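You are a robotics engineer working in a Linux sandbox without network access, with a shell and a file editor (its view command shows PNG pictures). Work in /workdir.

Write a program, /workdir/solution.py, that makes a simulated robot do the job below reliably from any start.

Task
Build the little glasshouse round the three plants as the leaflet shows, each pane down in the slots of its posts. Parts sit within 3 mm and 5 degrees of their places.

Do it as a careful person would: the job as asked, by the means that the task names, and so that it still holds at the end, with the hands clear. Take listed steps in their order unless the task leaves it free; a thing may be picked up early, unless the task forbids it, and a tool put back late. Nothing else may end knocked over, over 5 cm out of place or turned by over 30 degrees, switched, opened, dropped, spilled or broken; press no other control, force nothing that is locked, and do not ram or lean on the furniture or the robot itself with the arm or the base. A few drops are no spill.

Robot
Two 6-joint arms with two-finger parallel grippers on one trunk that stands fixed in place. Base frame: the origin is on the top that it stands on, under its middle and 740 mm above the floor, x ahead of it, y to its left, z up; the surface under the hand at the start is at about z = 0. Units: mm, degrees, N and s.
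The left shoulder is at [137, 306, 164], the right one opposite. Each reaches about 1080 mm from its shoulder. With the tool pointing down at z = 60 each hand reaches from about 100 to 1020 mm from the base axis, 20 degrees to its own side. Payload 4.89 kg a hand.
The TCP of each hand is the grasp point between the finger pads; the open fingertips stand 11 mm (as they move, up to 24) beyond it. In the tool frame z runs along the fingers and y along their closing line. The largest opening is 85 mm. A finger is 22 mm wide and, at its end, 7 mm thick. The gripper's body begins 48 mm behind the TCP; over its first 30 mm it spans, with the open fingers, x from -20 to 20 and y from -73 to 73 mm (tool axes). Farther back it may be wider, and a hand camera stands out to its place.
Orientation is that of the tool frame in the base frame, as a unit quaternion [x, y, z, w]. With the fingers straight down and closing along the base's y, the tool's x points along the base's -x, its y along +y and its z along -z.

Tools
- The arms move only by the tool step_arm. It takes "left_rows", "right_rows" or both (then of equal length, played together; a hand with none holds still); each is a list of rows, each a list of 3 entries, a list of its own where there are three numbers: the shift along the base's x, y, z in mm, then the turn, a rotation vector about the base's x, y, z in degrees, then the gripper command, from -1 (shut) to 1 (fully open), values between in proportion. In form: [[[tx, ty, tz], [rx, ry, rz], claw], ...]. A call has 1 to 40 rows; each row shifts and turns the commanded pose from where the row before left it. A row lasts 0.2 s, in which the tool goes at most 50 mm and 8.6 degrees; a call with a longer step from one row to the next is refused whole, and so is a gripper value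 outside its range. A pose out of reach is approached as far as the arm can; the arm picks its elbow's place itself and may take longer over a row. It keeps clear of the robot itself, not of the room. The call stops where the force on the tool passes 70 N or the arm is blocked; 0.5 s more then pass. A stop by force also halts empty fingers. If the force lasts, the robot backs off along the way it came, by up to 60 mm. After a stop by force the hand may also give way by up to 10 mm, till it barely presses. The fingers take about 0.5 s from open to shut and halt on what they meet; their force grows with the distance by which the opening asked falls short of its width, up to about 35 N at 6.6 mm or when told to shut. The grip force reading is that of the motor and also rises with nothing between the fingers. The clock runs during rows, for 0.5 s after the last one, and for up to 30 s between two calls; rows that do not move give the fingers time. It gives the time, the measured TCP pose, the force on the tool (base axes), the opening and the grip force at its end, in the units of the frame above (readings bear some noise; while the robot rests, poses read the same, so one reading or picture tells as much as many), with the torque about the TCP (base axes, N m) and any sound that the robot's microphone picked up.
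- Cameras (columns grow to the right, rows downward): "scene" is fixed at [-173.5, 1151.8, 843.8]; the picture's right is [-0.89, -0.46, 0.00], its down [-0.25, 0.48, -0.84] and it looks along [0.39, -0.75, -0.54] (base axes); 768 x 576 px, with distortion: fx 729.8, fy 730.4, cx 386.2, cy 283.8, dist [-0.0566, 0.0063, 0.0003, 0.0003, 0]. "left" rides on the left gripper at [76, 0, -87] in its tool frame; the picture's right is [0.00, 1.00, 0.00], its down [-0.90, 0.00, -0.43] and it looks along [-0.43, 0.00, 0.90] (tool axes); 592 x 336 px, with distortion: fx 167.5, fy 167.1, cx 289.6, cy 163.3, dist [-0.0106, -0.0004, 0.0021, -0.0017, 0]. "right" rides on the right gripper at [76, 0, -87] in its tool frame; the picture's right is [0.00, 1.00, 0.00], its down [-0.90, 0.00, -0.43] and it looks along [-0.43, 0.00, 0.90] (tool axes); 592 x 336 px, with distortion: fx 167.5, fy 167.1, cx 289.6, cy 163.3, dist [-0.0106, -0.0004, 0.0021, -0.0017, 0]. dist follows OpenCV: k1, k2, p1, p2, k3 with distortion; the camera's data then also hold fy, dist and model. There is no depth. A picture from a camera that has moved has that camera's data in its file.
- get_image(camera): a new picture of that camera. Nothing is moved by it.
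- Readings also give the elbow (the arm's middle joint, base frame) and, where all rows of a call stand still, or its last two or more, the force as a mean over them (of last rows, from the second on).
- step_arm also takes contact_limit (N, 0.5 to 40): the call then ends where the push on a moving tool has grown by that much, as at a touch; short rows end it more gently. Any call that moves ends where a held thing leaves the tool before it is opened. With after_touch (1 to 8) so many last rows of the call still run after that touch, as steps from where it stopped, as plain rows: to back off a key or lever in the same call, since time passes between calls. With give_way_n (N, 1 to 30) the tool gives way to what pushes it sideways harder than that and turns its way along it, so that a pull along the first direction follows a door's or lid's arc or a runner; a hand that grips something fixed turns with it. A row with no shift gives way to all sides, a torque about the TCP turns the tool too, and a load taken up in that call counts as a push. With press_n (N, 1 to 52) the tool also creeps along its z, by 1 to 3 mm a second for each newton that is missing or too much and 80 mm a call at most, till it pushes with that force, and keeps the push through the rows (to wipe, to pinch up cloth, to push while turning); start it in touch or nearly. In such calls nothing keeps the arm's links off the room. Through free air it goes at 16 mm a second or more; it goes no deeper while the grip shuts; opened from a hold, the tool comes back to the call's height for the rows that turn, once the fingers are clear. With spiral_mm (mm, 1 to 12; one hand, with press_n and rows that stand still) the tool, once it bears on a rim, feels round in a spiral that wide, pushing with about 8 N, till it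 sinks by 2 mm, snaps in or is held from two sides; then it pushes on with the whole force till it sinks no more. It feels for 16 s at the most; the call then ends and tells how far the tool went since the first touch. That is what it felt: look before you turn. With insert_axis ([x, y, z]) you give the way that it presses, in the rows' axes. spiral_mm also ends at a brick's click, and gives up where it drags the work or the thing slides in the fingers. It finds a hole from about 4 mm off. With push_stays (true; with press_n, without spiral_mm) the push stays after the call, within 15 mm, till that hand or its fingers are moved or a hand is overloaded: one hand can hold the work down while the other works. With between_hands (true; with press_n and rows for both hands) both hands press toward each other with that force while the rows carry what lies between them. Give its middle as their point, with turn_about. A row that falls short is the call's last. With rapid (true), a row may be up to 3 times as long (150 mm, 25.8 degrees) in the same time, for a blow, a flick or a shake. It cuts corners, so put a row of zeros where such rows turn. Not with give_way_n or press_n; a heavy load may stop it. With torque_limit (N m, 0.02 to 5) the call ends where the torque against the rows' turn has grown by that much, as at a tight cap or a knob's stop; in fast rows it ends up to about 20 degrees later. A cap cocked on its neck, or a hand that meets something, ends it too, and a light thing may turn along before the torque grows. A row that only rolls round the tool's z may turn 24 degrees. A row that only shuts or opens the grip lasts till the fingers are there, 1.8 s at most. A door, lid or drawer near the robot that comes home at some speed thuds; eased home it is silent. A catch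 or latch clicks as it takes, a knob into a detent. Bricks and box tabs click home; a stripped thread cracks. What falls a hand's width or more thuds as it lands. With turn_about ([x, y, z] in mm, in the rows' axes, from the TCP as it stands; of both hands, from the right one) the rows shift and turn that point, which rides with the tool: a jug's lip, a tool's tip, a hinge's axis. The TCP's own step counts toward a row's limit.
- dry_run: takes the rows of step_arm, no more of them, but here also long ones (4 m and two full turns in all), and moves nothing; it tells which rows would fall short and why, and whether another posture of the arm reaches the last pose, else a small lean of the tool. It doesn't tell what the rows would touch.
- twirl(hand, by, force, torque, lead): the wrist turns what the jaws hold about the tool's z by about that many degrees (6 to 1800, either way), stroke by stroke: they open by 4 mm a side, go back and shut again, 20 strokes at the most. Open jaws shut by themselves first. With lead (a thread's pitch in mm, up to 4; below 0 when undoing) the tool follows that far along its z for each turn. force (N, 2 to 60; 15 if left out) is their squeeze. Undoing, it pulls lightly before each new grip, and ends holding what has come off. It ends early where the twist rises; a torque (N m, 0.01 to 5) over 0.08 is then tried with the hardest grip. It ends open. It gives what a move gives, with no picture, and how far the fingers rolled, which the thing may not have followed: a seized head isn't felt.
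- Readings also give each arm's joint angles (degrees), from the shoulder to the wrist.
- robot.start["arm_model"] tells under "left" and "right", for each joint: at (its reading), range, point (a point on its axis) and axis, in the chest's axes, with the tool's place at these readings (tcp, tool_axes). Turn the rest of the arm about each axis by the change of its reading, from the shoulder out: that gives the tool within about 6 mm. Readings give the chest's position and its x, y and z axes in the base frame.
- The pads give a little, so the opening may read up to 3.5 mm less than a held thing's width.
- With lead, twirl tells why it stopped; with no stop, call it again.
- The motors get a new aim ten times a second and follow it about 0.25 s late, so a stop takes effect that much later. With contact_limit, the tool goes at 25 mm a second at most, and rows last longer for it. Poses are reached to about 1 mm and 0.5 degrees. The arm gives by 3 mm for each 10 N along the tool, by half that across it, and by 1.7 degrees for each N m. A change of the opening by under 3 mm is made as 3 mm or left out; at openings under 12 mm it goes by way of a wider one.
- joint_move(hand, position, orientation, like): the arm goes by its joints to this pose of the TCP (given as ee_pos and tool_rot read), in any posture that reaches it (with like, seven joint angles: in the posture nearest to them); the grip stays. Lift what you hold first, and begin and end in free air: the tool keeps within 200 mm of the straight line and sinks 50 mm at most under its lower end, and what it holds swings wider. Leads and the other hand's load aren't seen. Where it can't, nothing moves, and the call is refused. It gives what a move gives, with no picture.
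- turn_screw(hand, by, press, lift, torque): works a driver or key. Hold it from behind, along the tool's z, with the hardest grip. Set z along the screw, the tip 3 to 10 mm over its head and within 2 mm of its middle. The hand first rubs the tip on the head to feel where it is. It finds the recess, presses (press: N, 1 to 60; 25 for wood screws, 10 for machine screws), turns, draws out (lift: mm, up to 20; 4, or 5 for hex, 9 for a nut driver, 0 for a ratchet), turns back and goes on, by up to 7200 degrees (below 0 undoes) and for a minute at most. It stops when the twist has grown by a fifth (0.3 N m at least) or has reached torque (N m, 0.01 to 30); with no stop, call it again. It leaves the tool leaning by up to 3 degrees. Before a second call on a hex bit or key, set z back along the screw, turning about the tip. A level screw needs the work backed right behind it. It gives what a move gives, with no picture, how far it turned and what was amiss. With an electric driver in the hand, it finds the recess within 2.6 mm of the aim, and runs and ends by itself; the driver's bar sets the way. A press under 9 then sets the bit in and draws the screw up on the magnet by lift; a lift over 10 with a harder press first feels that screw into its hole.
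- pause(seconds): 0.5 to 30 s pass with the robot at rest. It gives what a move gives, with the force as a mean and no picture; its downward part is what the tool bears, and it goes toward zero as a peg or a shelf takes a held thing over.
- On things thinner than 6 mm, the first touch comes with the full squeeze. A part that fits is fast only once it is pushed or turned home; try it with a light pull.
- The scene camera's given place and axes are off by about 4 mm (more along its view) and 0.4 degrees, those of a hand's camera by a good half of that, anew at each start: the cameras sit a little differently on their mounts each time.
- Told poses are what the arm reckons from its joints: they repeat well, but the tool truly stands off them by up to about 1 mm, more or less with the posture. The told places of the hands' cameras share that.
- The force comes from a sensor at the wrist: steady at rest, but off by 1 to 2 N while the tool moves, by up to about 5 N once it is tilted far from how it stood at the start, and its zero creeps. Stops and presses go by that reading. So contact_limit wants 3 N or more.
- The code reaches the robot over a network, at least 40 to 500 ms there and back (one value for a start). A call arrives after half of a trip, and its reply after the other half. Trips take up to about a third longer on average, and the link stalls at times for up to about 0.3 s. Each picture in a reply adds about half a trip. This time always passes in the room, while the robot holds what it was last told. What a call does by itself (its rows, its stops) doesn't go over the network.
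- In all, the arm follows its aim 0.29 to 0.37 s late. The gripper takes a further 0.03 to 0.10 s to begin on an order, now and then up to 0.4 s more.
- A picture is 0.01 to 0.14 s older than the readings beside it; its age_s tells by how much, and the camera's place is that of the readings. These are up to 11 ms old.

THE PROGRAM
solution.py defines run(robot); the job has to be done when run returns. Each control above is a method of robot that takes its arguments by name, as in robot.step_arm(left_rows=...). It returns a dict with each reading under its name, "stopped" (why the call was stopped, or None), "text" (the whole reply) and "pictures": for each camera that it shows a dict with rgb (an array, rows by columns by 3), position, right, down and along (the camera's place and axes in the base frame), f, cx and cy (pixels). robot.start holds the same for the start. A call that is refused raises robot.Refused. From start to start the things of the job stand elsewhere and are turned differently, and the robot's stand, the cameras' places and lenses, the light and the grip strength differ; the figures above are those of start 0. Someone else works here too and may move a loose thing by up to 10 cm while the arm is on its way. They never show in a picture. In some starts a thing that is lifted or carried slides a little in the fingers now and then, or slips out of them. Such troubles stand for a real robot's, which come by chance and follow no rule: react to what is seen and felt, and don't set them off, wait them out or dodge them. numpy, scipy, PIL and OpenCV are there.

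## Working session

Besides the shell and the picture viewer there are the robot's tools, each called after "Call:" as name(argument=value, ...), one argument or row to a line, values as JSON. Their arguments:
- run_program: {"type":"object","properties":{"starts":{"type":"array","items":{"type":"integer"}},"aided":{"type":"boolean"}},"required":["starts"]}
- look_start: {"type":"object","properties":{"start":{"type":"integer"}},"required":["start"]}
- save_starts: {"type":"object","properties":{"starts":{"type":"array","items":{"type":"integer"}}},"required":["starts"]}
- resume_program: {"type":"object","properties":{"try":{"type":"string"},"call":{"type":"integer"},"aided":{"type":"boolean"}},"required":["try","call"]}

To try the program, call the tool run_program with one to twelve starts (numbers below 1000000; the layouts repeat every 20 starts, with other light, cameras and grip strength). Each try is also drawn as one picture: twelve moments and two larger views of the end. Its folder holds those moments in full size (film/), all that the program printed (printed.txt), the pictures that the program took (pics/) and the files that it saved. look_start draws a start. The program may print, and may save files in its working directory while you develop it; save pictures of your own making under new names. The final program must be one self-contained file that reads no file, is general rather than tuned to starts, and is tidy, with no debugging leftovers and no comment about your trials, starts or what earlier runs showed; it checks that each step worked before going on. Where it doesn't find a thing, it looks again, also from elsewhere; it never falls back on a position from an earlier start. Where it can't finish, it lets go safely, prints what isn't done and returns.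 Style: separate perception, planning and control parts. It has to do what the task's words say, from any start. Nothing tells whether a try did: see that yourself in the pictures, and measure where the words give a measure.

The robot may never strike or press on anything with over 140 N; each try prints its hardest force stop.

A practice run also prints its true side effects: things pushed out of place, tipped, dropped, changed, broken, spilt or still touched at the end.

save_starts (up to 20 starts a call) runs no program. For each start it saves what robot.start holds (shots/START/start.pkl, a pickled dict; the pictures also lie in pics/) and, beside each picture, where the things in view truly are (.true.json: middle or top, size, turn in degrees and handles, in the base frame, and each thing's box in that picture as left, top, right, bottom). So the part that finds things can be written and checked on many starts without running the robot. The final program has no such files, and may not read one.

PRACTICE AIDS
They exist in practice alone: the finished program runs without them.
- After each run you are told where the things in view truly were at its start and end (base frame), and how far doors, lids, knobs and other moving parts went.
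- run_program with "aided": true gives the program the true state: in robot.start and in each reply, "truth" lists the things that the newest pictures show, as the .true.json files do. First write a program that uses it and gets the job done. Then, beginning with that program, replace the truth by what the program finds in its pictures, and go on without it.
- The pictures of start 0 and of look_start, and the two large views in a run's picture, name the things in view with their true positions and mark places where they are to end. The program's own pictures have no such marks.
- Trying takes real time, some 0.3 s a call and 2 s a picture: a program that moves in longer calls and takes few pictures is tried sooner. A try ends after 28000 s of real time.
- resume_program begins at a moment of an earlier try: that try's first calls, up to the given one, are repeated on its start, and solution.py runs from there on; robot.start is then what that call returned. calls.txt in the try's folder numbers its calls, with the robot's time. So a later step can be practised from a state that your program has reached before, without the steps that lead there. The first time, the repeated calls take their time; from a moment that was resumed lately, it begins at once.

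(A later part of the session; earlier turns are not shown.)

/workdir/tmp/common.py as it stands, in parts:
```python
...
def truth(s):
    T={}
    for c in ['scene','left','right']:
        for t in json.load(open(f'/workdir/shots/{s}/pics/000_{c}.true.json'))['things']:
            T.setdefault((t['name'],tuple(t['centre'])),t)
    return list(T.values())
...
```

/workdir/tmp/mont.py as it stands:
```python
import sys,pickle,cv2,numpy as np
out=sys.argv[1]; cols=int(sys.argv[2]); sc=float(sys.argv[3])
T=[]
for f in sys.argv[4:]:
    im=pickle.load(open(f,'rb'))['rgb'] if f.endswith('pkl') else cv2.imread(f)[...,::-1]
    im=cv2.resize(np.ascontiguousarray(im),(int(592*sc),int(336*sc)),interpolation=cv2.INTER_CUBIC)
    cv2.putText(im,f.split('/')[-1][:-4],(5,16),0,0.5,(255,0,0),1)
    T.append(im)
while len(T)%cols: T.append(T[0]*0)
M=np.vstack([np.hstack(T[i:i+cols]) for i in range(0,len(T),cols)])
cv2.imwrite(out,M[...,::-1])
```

View /workdir/runs/006_start5/film.png

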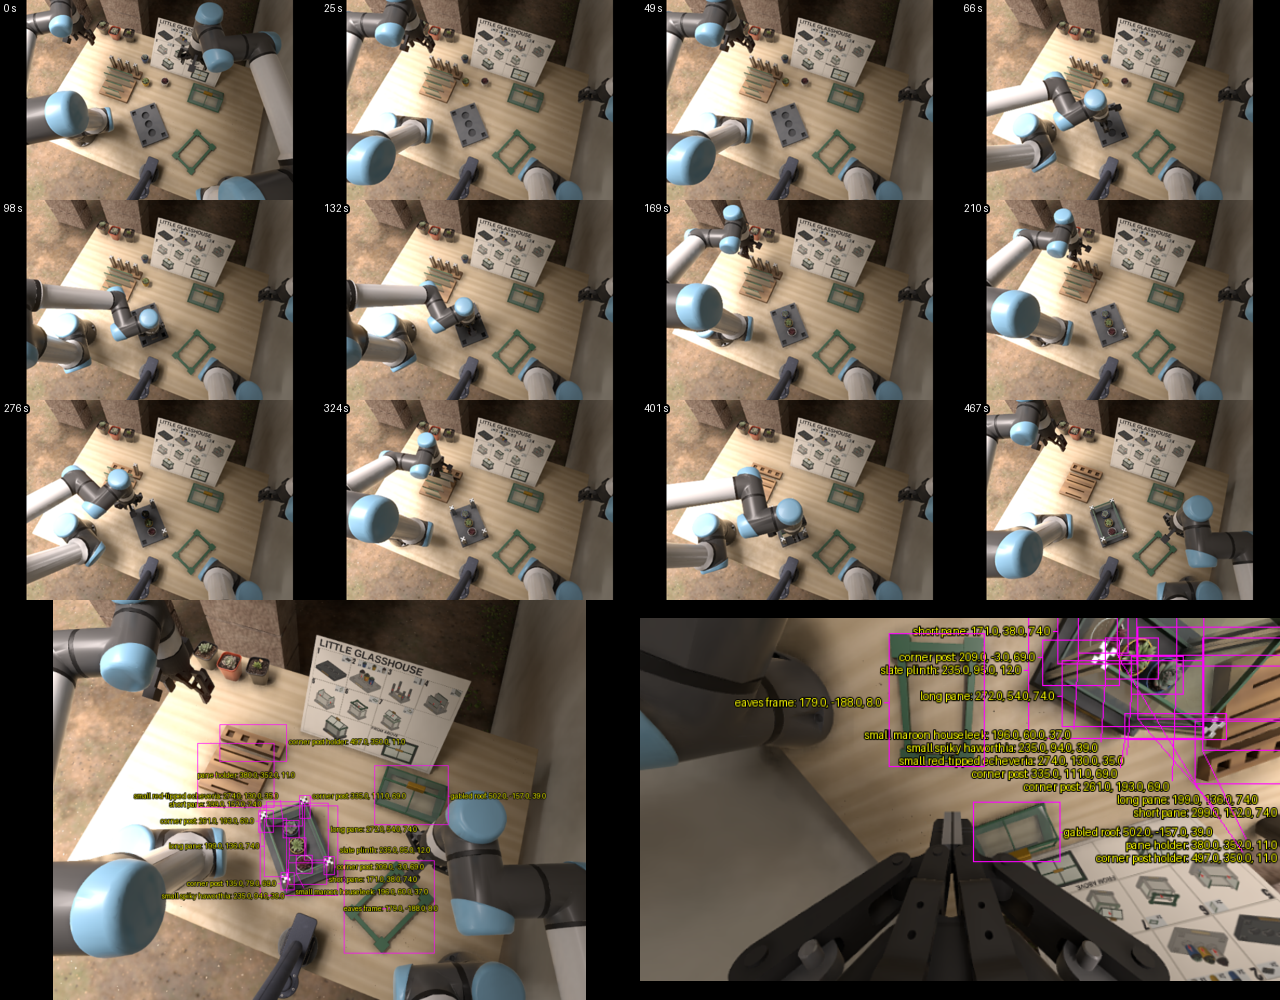

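```bash
cd /workdir; sed -n 384p runs/006_start5/printed.txt | cut -c400-; grep -B3 -A1 spiral runs/006_start{0,4,5,7}/printed.txt | grep -v "^--" | cut -d/ -f2- | sed -e 's/printed.txt//' -e 's/stopped in row.*//' -e 's/\[(.*//' | grep -v "clock" | cut -c1-170 | head -30
```

```text
 ('stopped in row 9 (right hand)', 'the arm was blocked (forearm on something outside); the commanded pose is now the measured one')]
006_start0/-      IN post [ 0.1 -0.1 37.8] c [196.0, 1.0, 107.0] dyaw -180.0 tilt 0 [44.0, 170.0]
006_start0/-touch l t 231.5 cmd [195.6   1.3 100. ] pos [196.0, 0.4, 121.9] dR [ 0.  -0.2 -0.2] F [-1.2, 1.3, -1.2] M [-0.17, -0.08, 0.03] gap 20.0 35.5 
006_start0/-      IN post [ 0.6  0.1 37.9] c [196.0, 1.0, 84.0] dyaw -180.0 tilt 0 [21.0, 147.0]
006_start0/:spiral l t 249.9 cmd [195.6   1.3 121.9] pos [195.5, 1.9, 105.4] dR [ 0.2  0.3 -0.2] F [-2.1, 1.2, 8.6] M [-0.02, 0.18, 0.04] gap 20.0 34.9  
006_start0/-      IN post [ 0.1 -0.3 36.4] c [195.0, 2.0, 69.0] dyaw -180.0 tilt 1 [6.0, 132.0]
006_start0/-      IN eaves [-1.5 55.2 23.2] c [212.0, 102.0, 157.0] dyaw 0.0 tilt 10 [132.0, 182.0]
006_start0/-touch r t 507.8 cmd [263.6 122.5 140. ] pos [263.5, 123.0, 159.2] dR [ 0.2 -0.1  0. ] F [0.1, 0.3, 1.0] M [0.05, 0.02, 0.03] gap 12.0 35.1 
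006_start0/-      IN eaves [-0.7 55.7 23. ] c [212.0, 102.0, 136.0] dyaw 0.0 tilt 2 [124.0, 148.0]
006_start0/:spiral r t 525.2 cmd [263.6 122.5 159.2] pos [264.9, 118.0, 155.4] dR [ 2.   1.  -0.4] F [0.2, 2.8, 7.0] M [0.15, -0.08, 0.02] gap 12.0 34.7  
006_start0/-      IN eaves [-0.5 55.5 23.6] c [213.0, 98.0, 132.0] dyaw 0.0 tilt 0 [124.0, 141.0]
006_start4/-      IN post [-0.5  0.3 38.4] c [272.0, -162.0, 107.0] dyaw 0.0 tilt 1 [44.0, 170.0]
006_start4/-touch l t 236.7 cmd [ 272.1 -161.2  100. ] pos [272.4, -160.7, 121.8] dR [-0.1 -0.1  0.1] F [-0.1, 1.2, -0.7] M [-0.01, -0.02, 0.0] gap 20.1 41.3 
006_start4/-      IN post [-0.4 -0.2 37.8] c [272.0, -161.0, 84.0] dyaw 0.0 tilt 0 [21.0, 147.0]
006_start4/:spiral l t 255.1 cmd [ 272.1 -161.2  121.8] pos [272.2, -160.8, 106.3] dR [ 0.4 -0.2  0.3] F [0.8, 3.0, 9.2] M [0.21, -0.11, -0.06] gap 20.1 40.7  
006_start4/-      IN post [-0.5 -0.  37.3] c [272.0, -161.0, 69.0] dyaw 1.0 tilt 0 [6.0, 132.0]
006_start5/-      IN post [-0.5  0.1 40.7] c [335.0, 111.0, 104.0] dyaw -180.0 tilt 0 [41.0, 167.0]
006_start5/-touch l t 228.8 cmd [335. 111. 100.] pos [334.6, 110.8, 124.6] dR [0.  0.  0.2] F [-0.2, 0.1, -0.7] M [0.04, 0.02, 0.02] gap 19.9 30.8 
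006_start5/-      IN post [-0.4 -0.1 40.6] c [335.0, 111.0, 84.0] dyaw -180.0 tilt 0 [21.0, 147.0]
006_start5/:spiral l t 247.1 cmd [335.  111.  124.6] pos [329.0, 111.2, 109.0] dR [-0.6 -1.6  0.2] F [10.5, -2.1, 6.3] M [-0.24, -0.62, 0.04] gap 19.9 30.7  
006_start5/-      IN post [-0.8 -0.5 39. ] c [331.0, 111.0, 70.0] dyaw -180.0 tilt 4 [6.0, 133.0]
006_start5/-      IN post [ 0.5 -0.3 37.8] c [136.0, 79.0, 108.0] dyaw 0.0 tilt 0 [45.0, 171.0]
006_start5/-touch l t 304.4 cmd [135.  79. 100.] pos [135.1, 78.2, 122.3] dR [ 0.   0.  -0.3] F [-0.3, -0.2, 0.8] M [0.1, 0.06, 0.05] gap 19.9 30.5 
006_start5/-      IN post [ 1.2  0.  38.3] c [136.0, 79.0, 84.0] dyaw 0.0 tilt 0 [21.0, 147.0]
006_start5/:spiral l t 307.5 cmd [135.   79.  122.3] pos [134.8, 78.4, 106.7] dR [-0.1 -0.  -0.3] F [-0.1, -0.2, 0.6] M [-0.03, -0.01, 0.03] gap 19.9 30.9 
006_start5/-      IN post [ 0.6 -0.4 37.7] c [135.0, 79.0, 69.0] dyaw 0.0 tilt 0 [6.0, 132.0]
006_start7/-      IN post [-0.5 -0.1 38.7] c [331.0, 0.0, 107.0] dyaw 0.0 tilt 0 [44.0, 170.0]
006_start7/-touch l t 212.8 cmd [3.293e+02 2.000e-01 1.000e+02] pos [329.7, -0.7, 123.4] dR [ 0.4 -0.2 -0. ] F [-0.9, 0.4, 1.1] M [-0.04, -0.01, -0.01] gap 20.0 30.9 
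006_start7/-      IN post [-0.2  0.4 38.4] c [330.0, 0.0, 85.0] dyaw 0.0 tilt 0 [22.0, 148.0]
006_start7/:spiral l t 216.3 cmd [3.293e+02 2.000e-01 1.234e+02] pos [329.2, -0.6, 107.6] dR [ 0.7 -0.2  0.1] F [-0.8, -0.1, 0.9] M [0.02, -0.08, -0.01] gap 20.0 30.9 
006_start7/-      IN post [-0.7  0.1 38.6] c [330.0, 0.0, 69.0] dyaw 0.0 tilt 1 [6.0, 132.0]
```

```bash
cd /workdir; cat > tmp/v.py <<'E'
import sys; sys.path.insert(0,'/workdir/tmp')
from common import *
for s in range(20):
    T=truth(s)
    g=lambda n:[(int(t['centre'][0]),int(t['centre'][1]),int(t['yaw'])) for t in T if n in t['name']]
    f=g('eaves'); p=g('short pane')[-1:]
    print(s,'frame',f,'rR',[int(np.hypot(a[0]-60,a[1]+420)) for a in f],'roof',g('roof'),'pane',p,[int(np.hypot(a[0]-60,a[1]-420)) for a in p],'pots',[a[:2] for a in g('small')])
E
python3 tmp/v.py
R=runs/006_start4; python3 tmp/mont.py tmp/a.png 3 0.9 $R/x00[0-8]*; R=runs/004_start1;  python3 tmp/mont.py tmp/b.png 3 0.7 $R/x00[0-6]* runs/003_start3/x009* runs/006_start4/x000*
```

```text
0 frame [(248, -245, 46)] rR [256] roof [(496, -188, -94)] pane [(303, 375, -93)] [247] pots [(422, 75), (516, 135), (492, 219)]
1 frame [(234, -320, -111)] rR [200] roof [(442, -307, -87)] pane [(251, 212, -74)] [282] pots [(129, -116), (463, -59), (580, 98)]
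2 frame [(173, -186, 147)] rR [259] roof [(476, -309, -83)] pane [(261, 338, -122)] [217] pots [(197, 92), (470, -18), (530, 419)]
3 frame [(257, -241, 170)] rR [266] roof [(496, -254, -91)] pane [(232, 273, -118)] [226] pots [(507, 30), (620, 227), (527, -55)]
4 frame [(260, -330, 138)] rR [219] roof [(498, -292, -86)] pane [(240, 236, -65)] [257] pots [(454, -130), (489, -6), (469, 95)]
5 frame [(184, -183, 155)] rR [267] roof [(502, -157, -91)] pane [(322, 352, -90)] [270] pots [(501, 99), (461, 204), (610, 271)]
6 frame [(291, -263, -162)] rR [279] roof [(498, -271, -91)] pane [(269, 248, -77)] [270] pots [(523, -96), (529, 62)]
7 frame [(171, -222, 173)] rR [226] roof [(486, -165, -105)] pane [(290, 269, -94)] [275] pots [(557, 189), (511, 356), (445, 3)]
8 frame [(132, -197, -57)] rR [234] roof [(428, -204, -70)] pane [(253, 294, -79)] [230] pots [(491, -47), (446, 73), (416, -9)]
9 frame [(228, -273, 79)] rR [223] roof [(445, -306, -86)] pane [(186, 207, -87)] [247] pots [(429, -118), (466, -50), (495, 243)]
10 frame [(221, -213, 104)] rR [262] roof [(491, -254, -92)] pane [(283, 296, -97)] [255] pots [(489, -89), (393, 139), (391, -47)]
11 frame [(269, -279, -29)] rR [252] roof [(496, -284, -88)] pane [(242, 255, -77)] [245] pots [(494, -130), (197, 52), (477, -47)]
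12 frame [(127, -233, -174)] rR [198] roof [(478, -309, -93)] pane [(185, 199, -82)] [253] pots [(545, -112), (455, 56), (540, -2)]
13 frame [(260, -277, 150)] rR [245] roof [(494, -256, -86)] pane [(315, 266, -89)] [297] pots [(533, -73), (132, 100), (528, 7)]
14 frame [(245, -172, -154)] rR [309] roof [(459, -139, -92)] pane [(232, 353, -63)] [184] pots [(533, 15), (486, 195), (497, 111)]
15 frame [(203, -238, -147)] rR [231] roof [(502, -195, -92)] pane [(314, 383, -98)] [256] pots [(402, 174), (591, 355), (452, 94)]
16 frame [(195, -234, 60)] rR [229] roof [(447, -186, -94)] pane [(199, 320, -93)] [171] pots [(406, 153), (399, 28), (576, 271)]
17 frame [(302, -321, -104)] rR [261] roof [(502, -290, -88)] pane [(200, 162, -59)] [293] pots [(530, -118), (453, 115), (591, 257)]
18 frame [(255, -434, 104)] rR [195] roof [(504, -284, -88)] pane [(215, 197, -75)] [271] pots [(451, -78), (340, 394), (314, 52)]
19 frame [(234, -337, 126)] rR [192] roof [(480, -310, -94)] pane [(308, 190, -94)] [338] pots [(499, -104), (152, 208), (454, 15)]
```

View /workdir/tmp/a.png

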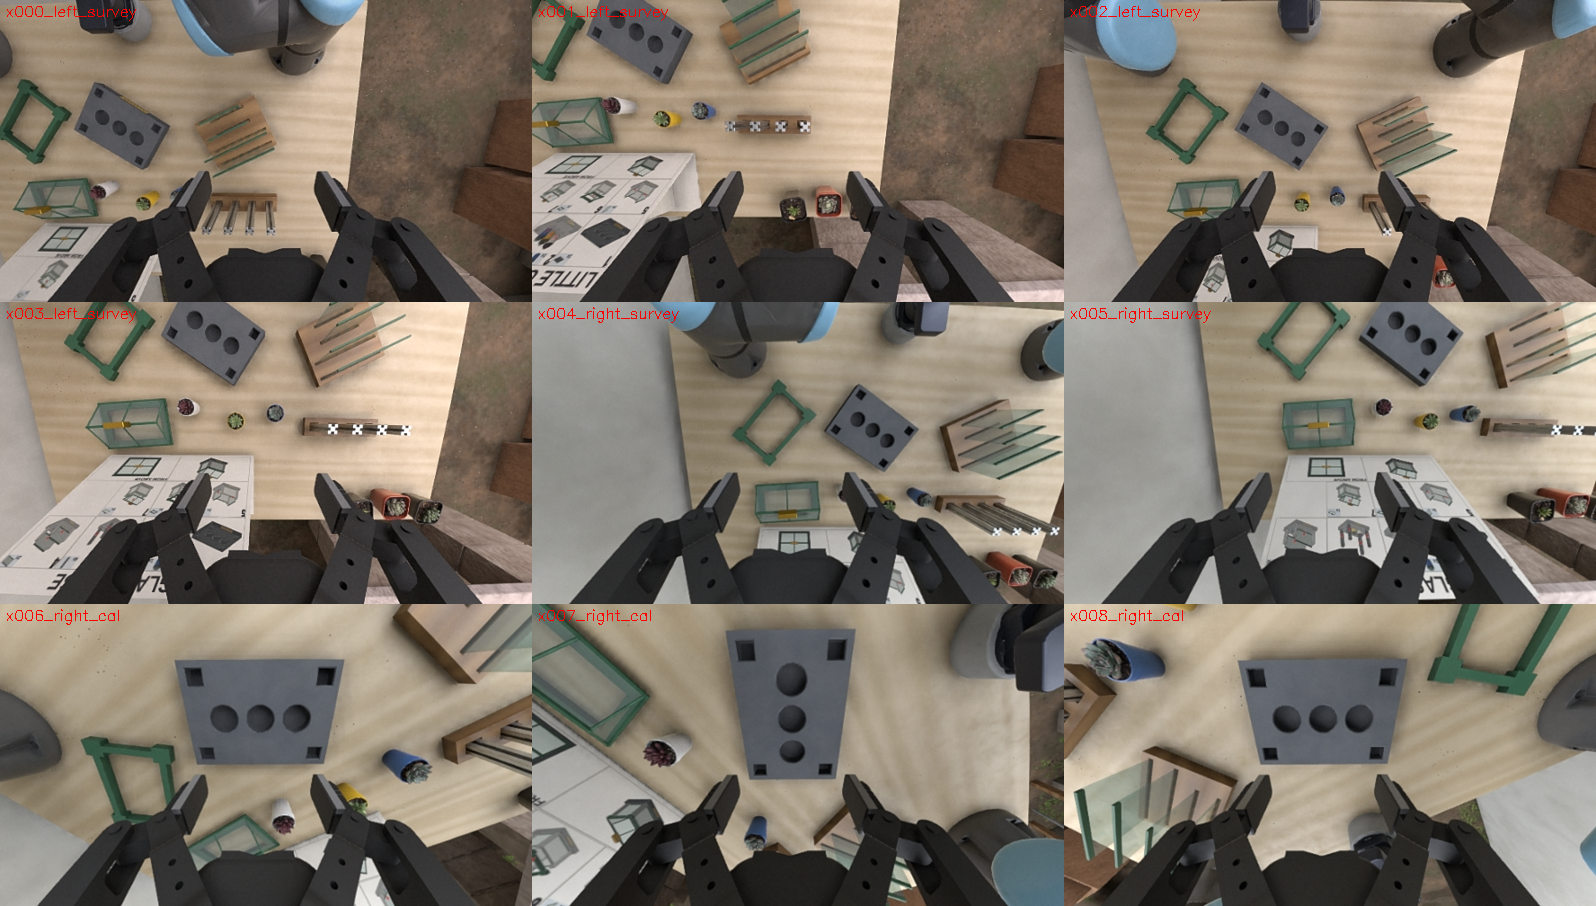

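```bash
cd /workdir && ls && ls runs && cat tmp/common.py && cat tmp/mont.py
```

```text
dev
pics
runs
shots
solution.py
start0
tmp
002_start1
003_start3
004_start1
005_start3
006_start0
006_start1
006_start2
006_start4
006_start5
006_start7
import pickle, json, numpy as np, cv2
def load(s): return pickle.load(open(f'/workdir/shots/{s}/start.pkl','rb'))
def truth(s):
    T={}
    for c in ['scene','left','right']:
        for t in json.load(open(f'/workdir/shots/{s}/pics/000_{c}.true.json'))['things']:
            T.setdefault((t['name'],tuple(t['centre'])),t)
    return list(T.values())
def proj(p,P):
    P=np.asarray(P,float); d=P-np.asarray(p['position'])
    z=d@np.asarray(p['along']); x=d@np.asarray(p['right'])/z; y=d@np.asarray(p['down'])/z
    k1,k2,p1,p2,k3=p['dist']; r=x*x+y*y; q=1+r*(k1+r*(k2+r*k3))
    u=x*q+2*p1*x*y+p2*(r+2*x*x); v=y*q+p1*(r+2*y*y)+2*p2*x*y
    return np.stack([p['f']*u+p['cx'],p['fy']*v+p['cy']],-1)
def rz(a):
    a=np.radians(a); return np.array([[np.cos(a),-np.sin(a),0],[np.sin(a),np.cos(a),0],[0,0,1]])
def ortho(p,c,yaw,z,hx,hy,res,grid=10):
    u,v=np.meshgrid(np.arange(-hx,hx,res),np.arange(hy,-hy,-res))
    P=np.stack([u,v,u*0],-1)@rz(yaw).T+np.array([c[0],c[1],z])
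    q=proj(p,P).astype(np.float32)
    im=cv2.remap(p['rgb'],q[...,0],q[...,1],cv2.INTER_CUBIC)
    if grid:
        for g in np.arange(-(hx//grid)*grid,hx,grid):
            x=int(round((g+hx)/res)); cv2.line(im,(x,0),(x,8),(255,0,0),1); cv2.putText(im,'%d'%g,(x-10,20),0,0.35,(255,0,0),1)
            for k in np.arange(-(hy//grid)*grid,hy,grid):
                y=int(round((hy-k)/res)); cv2.circle(im,(x,y),1,(255,0,0),-1)
        for k in np.arange(-(hy//grid)*grid,hy,grid):
            y=int(round((hy-k)/res)); cv2.putText(im,'%d'%k,(0,y+4),0,0.35,(255,0,0),1)
    return im
def pk(f):
    import glob
    return pickle.load(open(sorted(glob.glob(f))[0],'rb'))
def save(n,im): cv2.imwrite(n,np.ascontiguousarray(im[...,::-1]))
import sys,pickle,cv2,numpy as np
out=sys.argv[1]; cols=int(sys.argv[2]); sc=float(sys.argv[3])
T=[]
for f in sys.argv[4:]:
    im=pickle.load(open(f,'rb'))['rgb'] if f.endswith('pkl') else cv2.imread(f)[...,::-1]
    im=cv2.resize(np.ascontiguousarray(im),(int(592*sc),int(336*sc)),interpolation=cv2.INTER_CUBIC)
    cv2.putText(im,f.split('/')[-1][:-4],(5,16),0,0.5,(255,0,0),1)
    T.append(im)
while len(T)%cols: T.append(T[0]*0)
M=np.vstack([np.hstack(T[i:i+cols]) for i in range(0,len(T),cols)])
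cv2.imwrite(out,M[...,::-1])
```

```bash
cd /workdir && cat dev/p2.py
```

```text
import numpy as np, pickle, math
from scipy.spatial.transform import Rotation as Rot
DOWN=np.diag([-1.,1.,-1.])
def Rz(a): return Rot.from_euler('z',a,degrees=True).as_matrix()
def Ry(a): return Rot.from_euler('y',a,degrees=True).as_matrix()
def down(yaw,pitch=0): return Rz(yaw)@Ry(-pitch)@DOWN
def wrap(a,p=360): return (a+p/2)%p-p/2
class G: last=None; held=None; n=0; truth=None
class Arm:
    def __init__(s,robot,h):
        s.r=robot; s.h=h; s.p=s.pos(); s.yaw=0.; s.pitch=0.; s.R=s.rot(); s.g=1.
        s.side=1 if h=='left' else -1
    def pos(s): return np.array(G.last[s.h+'_ee_pos'],float)
    def rot(s): return Rot.from_quat(G.last[s.h+'_tool_rot']).as_matrix()
    def gap(s): return G.last[s.h+'_finger_gap']
    def heading(s,p):
        d=np.array(p[:2])-[60,420*s.side]
        return math.degrees(math.atan2(d[1],d[0])+s.side*math.asin(min(1,133.3/np.linalg.norm(d))))
    def near(s,p,yaw,per):
        h=s.heading(p); return h+wrap(yaw-h,per)
    def show(s,tag=''):
        L=G.last;h=s.h
        print(tag,h[0],'t',L['clock'],'cmd',np.round(s.p,1),'pos',L[h+'_ee_pos'],'dR',np.round(Rot.from_matrix(s.rot()@s.R.T).as_rotvec(degrees=True),1),'F',L[h+'_wrist_force'],'M',L[h+'_moment'],'gap',L[h+'_finger_gap'],L[h+'_gripper_force'],L['stopped'] or '',[(k,v) for k,v in L.items() if not k.startswith(('left_','right_','chest','left joints','right joints')) and k not in('stopped','text','clock','truth','pictures')] or '')
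    def call(s,rows,tag,**kw):
        G.last=s.r.step_arm(**{s.h+'_rows':rows},**kw); s.show(tag)
        if G.held:
            c=find(G.last['truth'],G.held,s.pos())
            if c: print('      IN',G.held,np.round(s.rot().T@(np.array(c[0]['centre'])-s.pos()),1),'c',c[0]['centre'],'dyaw',round(wrap(c[0]['yaw']-s.yaw),1),'tilt',c[0]['tilt'],c[0]['foot_top_z'])
    def go(s,p,yaw=None,pitch=0,step=40,gap=None,tag='go',hold=0,**kw):
        if gap is not None: s.g=max(-1,min(1,gap/42.6-1))
        yaw=s.yaw if yaw is None else yaw
        p=np.array(p,float); d=p-s.p
        n=int(max(1,math.ceil(np.linalg.norm(d)/step),math.ceil((abs(yaw-s.yaw)+abs(pitch-s.pitch))/8)))
        rows=[];R=s.R
        for i in range(1,n+1):
            R2=down(s.yaw+(yaw-s.yaw)*i/n,s.pitch+(pitch-s.pitch)*i/n)
            rows.append([list(np.round(d*i/n,1)-np.round(d*(i-1)/n,1)),list(Rot.from_matrix(R2@R.T).as_rotvec(degrees=True)),s.g]); R=R2
        rows+=[[[0,0,0],[0,0,0],s.g]]*hold
        p0=s.p; s.p=p; s.R=R; s.yaw=yaw; s.pitch=pitch
        for k in range(0,len(rows),40):
            s.call(rows[k:k+40],tag,**kw)
            if G.last['stopped']:
                if 'as much as was asked' in G.last['stopped']:
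                    u=d/np.linalg.norm(d); s.p=p0+u*((s.pos()-p0)@u)
                else: s.p=s.pos()
                return True
        if np.linalg.norm(s.pos()-s.p)>8: print('SHORT',G.last['text']); s.p=s.pos(); s.R=s.rot()
        return False
    def settle(s):
        for i in range(3):
            e=s.p-s.pos(); r=Rot.from_matrix(s.R@s.rot().T).as_rotvec(degrees=True)
            if np.abs(e[:2]).max()<0.45 and abs(e[2])<1 and np.abs(r).max()<0.25: break
            s.call([[list(e),list(r),s.g]],'settle')
    def grip(s,gap):
        s.g=max(-1,min(1,gap/42.6-1)); s.call([[[0,0,0],[0,0,0],s.g]],'grip')
    def up(s,z,**kw): s.go([s.p[0],s.p[1],z],pitch=s.pitch,**kw)
    def spiral(s,mm,f):
        s.call([[[0,0,0],[0,0,0],s.g]]*2,'spiral',press_n=f,spiral_mm=mm); s.p=s.pos()
        print('   ',[l for l in G.last['text'].split('\n') if not l.startswith(('left_','right_','chest'))])
def snap(robot,cam,tag):
    r=robot.get_image(camera=cam)
    p=dict(r['pictures'][cam]); p['truth']=r.get('truth')
    p['tcp']={h:(np.array(G.last[h+'_ee_pos']),Rot.from_quat(G.last[h+'_tool_rot']).as_matrix(),G.last[h+'_finger_gap']) for h in('left','right')}
    pickle.dump(p,open('x%03d_%s_%s.pkl'%(G.n,cam,tag),'wb')); G.n+=1
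    return r['truth']
def find(T,name,near=None):
    L=[t for t in T if name in t['name'] and 'holder' not in t['name']]
    if near is not None: L.sort(key=lambda t:np.linalg.norm(np.array(t['centre'][:2])-near[:2]))
    return L

class Fail(Exception): pass
def run(robot):
    try: job(robot)
    except Fail as e:
        print('FAIL',e); snap(robot,'scene','fail'); snap(robot,'left','fail'); snap(robot,'right','fail')
def job(robot):
    G.last=robot.start
    L=Arm(robot,'left'); R=Arm(robot,'right')
    H=265
    L.up(340); R.up(340)
    R.go([420,-380,340],0); L.go([420,380,340],0)
    T=[]
    def add(U):
        for t in U:
            if not any(t['name']==u['name'] and np.abs(np.array(t['centre'])-u['centre']).max()<3 for u in T): T.append(t)
    for a,y in((L,330),(L,60),(R,-280)):
        for x in(300,540):
            a.go([x,y,330],0,pitch=-15); add(snap(robot,a.h,'survey'))
        a.go([420,380*a.side,340],0)
    def cur(t):
        c=find(G.last['truth'],t['name'],np.array(t['centre']))
        if c and c[0]['centre']!=t['centre']: print('MOVED',t['name'],t['centre'],t['yaw'],c[0]['centre'],c[0]['yaw'],'t',G.last['clock'])
        return c[0] if c else t
    def approach(a,t,z0,z1,gap,where,tag):
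        for i in range(6):
            p,yaw=where(t); a.up(z0); a.go([p[0],p[1],z0],yaw,gap=gap); 
            if i==0: snap(robot,a.h,tag+'far')
            t1=cur(t); a.up(z1); a.settle(); snap(robot,a.h,tag+'near'); t2=cur(t1)
            if np.abs(np.array(t2['centre'])-t['centre']).max()<1.5: return t2
            while 1:
                a.grip(gap); t=cur(t2)
                if t['centre']==t2['centre']: break
                t2=t
    def held(a,w):
        if abs(a.gap()-w)>3: raise Fail('lost')
    pl=find(T,'plinth')[0]
    def at(x,y): return np.array(pl['centre'])*[1,1,0]+Rz(pl['yaw'])@[x,y,0]
    def calib(a):
        y0=a.near(at(0,0),pl['yaw']+90,180)
        for yaw,z in((y0,90),(y0-90*np.sign(y0-a.heading(at(0,0))),110),(y0-180*np.sign(y0-a.heading(at(0,0))),90)):
            a.up(200); p=at(0,0)+Rz(yaw)@[25,0,0]; a.go(p+[0,0,200],yaw); a.up(150,hold=1); snap(robot,a.h,'cal')
        a.up(200)
    calib(R); R.go([420,-380,340],0)
    calib(L)
    for name,x in(('houseleek',-52),('haworthia',0),('small red-tipped',52)):
        t=[u for u in find(T,name) if 'small' in u['name']][0]
        obs=[np.array(u['centre'][:2]) for u in T if u is not t and('post' in u['name'] or 'pane' in u['name'] or 'small' in u['name'] or 'roof' in u['name'])]+[np.array([650,y]) for y in range(-300,200,40)]+[np.array([0,0]),np.array([60,420])]
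        def where(t):
            c=np.array(t['centre'])
            def score(y): return min(np.linalg.norm(o-(c[:2]+(Rz(y)@q)[:2])) for o in obs for q in([0,50,0],[0,-50,0],[-80,0,0]))
            hd=L.heading(c); return c,max(np.arange(hd-140,hd+140,10),key=lambda y:min(score(y),90)-0.01*abs(y-hd))
        t=approach(L,t,200,100,62,where,'pot'); G.held=t['name']
        L.up(42); L.settle(); L.grip(39); L.up(200); held(L,43)
        pl=cur(pl); q=at(x,0); L.go(q+[0,0,200],L.near(q,pl['yaw'],180)); held(L,43); pl=cur(pl); q=at(x,0)
        L.go(q+[0,0,80],hold=1); L.settle(); snap(robot,'left','potheld'); held(L,43)
        L.up(40,step=2,contact_limit=7,tag='touch'); L.grip(62); L.up(130); snap(robot,'left','potdone'); G.held=None; L.up(200)
    for t,(x,y) in zip(find(T,'corner post'),[(-85,-55),(85,-55),(85,55),(-85,55)]):
        t=approach(L,t,H,170,40,lambda t:(t['centre'],L.near(t['centre'],t['yaw'],180)),'post'); G.held='post'
        L.up(108,hold=1); L.settle(); L.grip(0)
        L.up(135,step=10); L.up(H); held(L,20)
        pl=cur(pl); q=at(x,y); L.go(q+[0,0,H],L.near(q,pl['yaw'],180)); held(L,20); pl=cur(pl); q=at(x,y)
        L.go(q+[0,0,145],hold=1); L.settle(); snap(robot,'left','postheld'); held(L,20)
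        L.up(100,step=2,contact_limit=12,tag='touch')
        if L.pos()[2]>113: L.spiral(4,10)
        if L.pos()[2]>113: raise Fail('post')
        L.grip(40); L.up(170); snap(robot,'left','postdone'); G.held=None
    for t,(x,y,d) in zip(find(T,'long pane')+find(T,'short pane'),[(0,-55,0),(0,55,0),(-85,0,90),(85,0,90)]):
        t=approach(L,t,H,150,24,lambda t:(np.array(t['centre'])-Rz(t['yaw'])@[0,2,0],L.near(t['centre'],t['yaw'],180)),'pane'); G.held='pane'
        L.up(97,hold=1); L.settle(); L.grip(0)
        L.up(125,step=10); L.up(H); held(L,4)
        pl=cur(pl); q=at(x,y); L.go(q+[0,0,H],L.near(q,pl['yaw']+d,180)); held(L,4); pl=cur(pl); q=at(x,y)
        L.go(q+[0,0,240],hold=1); L.settle(); snap(robot,'left','paneheld'); held(L,4)
        L.up(200,step=2,contact_limit=6,tag='touch')
        if L.pos()[2]>215: L.spiral(4,8)
        if L.pos()[2]>215: raise Fail('pane')
        L.up(105,step=4,contact_limit=10,tag='touch')
        if L.pos()[2]>125: raise Fail('pane2')
        L.grip(24); L.up(170); snap(robot,'left','panedone'); G.held=None
    L.up(H); L.go([420,420,330],0,gap=85)
    def where(t):
        c=np.array(t['centre']); yaw=R.near(c,t['yaw'],180)
        G.s=1 if (Rz(yaw)@[0,1,0])@(c-[60,-420,0])>0 else -1
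        return c+Rz(yaw)@[0,55*G.s,0],yaw
    t=approach(R,find(T,'eaves')[0],H,80,36,where,'frame'); G.held='eaves'
    R.up(26.5,hold=1); R.settle(); R.grip(0)
    R.up(50,step=10); R.up(H); held(R,12)
    pl=cur(pl); q=at(0,0); yaw=R.near(q,pl['yaw'],180); R.go(q+Rz(yaw)@[0,55*G.s,H],yaw); held(R,12)
    R.up(180,hold=1); R.settle(); snap(robot,'right','frameheld'); held(R,12)
    R.up(140,step=2,contact_limit=8,tag='touch')
    if R.pos()[2]>154: R.spiral(4,10)
    if R.pos()[2]>154: raise Fail('frame')
    R.grip(36); R.up(210); snap(robot,'right','framedone'); G.held=None
    t=approach(R,find(T,'roof')[0],H,130,40,lambda t:(t['centre'],R.near(t['centre'],t['yaw'],180)),'roof'); G.held='roof'
    R.up(85,hold=1); R.settle(); R.grip(0); w=R.gap()
    R.up(110,step=10); R.up(H); held(R,w)
    q=at(0,0); R.go(q+[0,0,H],R.near(q,pl['yaw'],180)); held(R,w)
    R.up(240,hold=1); R.settle(); snap(robot,'right','roofheld'); held(R,w)
    R.up(205,step=2,contact_limit=8,tag='touch')
    R.grip(40); R.up(290); snap(robot,'right','roofdone'); G.held=None
    R.go([420,-380,330],0,gap=85); snap(robot,'scene','end'); print('DONE')
```

View /workdir/start0/pics/000_scene.png

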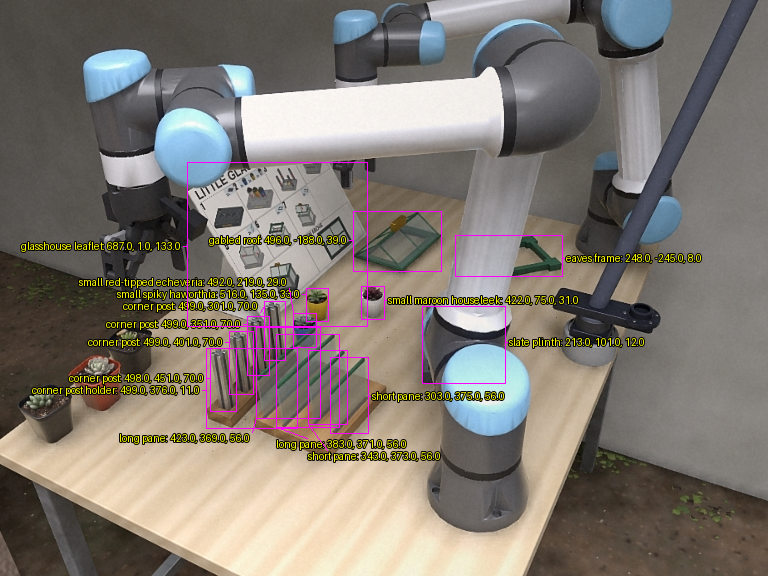

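```bash
cd /workdir && ls runs/006_start4 runs/004_start1 | head -120; python tmp/mont.py tmp/m.png 2 1.3 runs/006_start4/x00[0-5]*.pkl
```

```text
runs/004_start1:
calls.txt
film
film.png
pics
printed.txt
solution.py
x000_left_g64.pkl
x001_left_g42.pkl
x002_left_g32.pkl
x003_left_g21.pkl
x004_left_g10.pkl
x005_left_g4.pkl
x006_left_g0.pkl

runs/006_start4:
calls.txt
film
film.png
pics
printed.txt
solution.py
x000_left_survey.pkl
x001_left_survey.pkl
x002_left_survey.pkl
x003_left_survey.pkl
x004_right_survey.pkl
x005_right_survey.pkl
x006_right_cal.pkl
x007_right_cal.pkl
x008_right_cal.pkl
x009_left_cal.pkl
x010_left_cal.pkl
x011_left_cal.pkl
x012_left_potfar.pkl
x013_left_potnear.pkl
x014_left_potheld.pkl
x015_left_potdone.pkl
x016_left_potfar.pkl
x017_left_potnear.pkl
x018_left_potheld.pkl
x019_left_potdone.pkl
x020_left_potfar.pkl
x021_left_potnear.pkl
x022_left_potheld.pkl
x023_left_potdone.pkl
x024_left_postfar.pkl
x025_left_postnear.pkl
x026_left_postheld.pkl
x027_left_postdone.pkl
x028_left_postfar.pkl
x029_left_postnear.pkl
x030_left_postheld.pkl
x031_left_postdone.pkl
x032_left_postfar.pkl
x033_left_postnear.pkl
x034_left_postheld.pkl
x035_left_postdone.pkl
x036_left_postfar.pkl
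x037_left_postnear.pkl
x038_left_postheld.pkl
x039_left_postdone.pkl
x040_left_panefar.pkl
x041_left_panenear.pkl
x042_left_paneheld.pkl
x043_left_panedone.pkl
x044_left_panefar.pkl
x045_left_panenear.pkl
x046_left_paneheld.pkl
x047_left_panedone.pkl
x048_left_panefar.pkl
x049_left_panenear.pkl
x050_left_paneheld.pkl
x051_left_panedone.pkl
x052_left_panefar.pkl
x053_left_panenear.pkl
x054_left_paneheld.pkl
x055_left_panedone.pkl
x056_right_framefar.pkl
x057_right_framenear.pkl
x058_right_frameheld.pkl
x059_right_framedone.pkl
x060_right_rooffar.pkl
x061_right_roofnear.pkl
x062_right_roofheld.pkl
x063_right_roofdone.pkl
x064_scene_end.pkl
```

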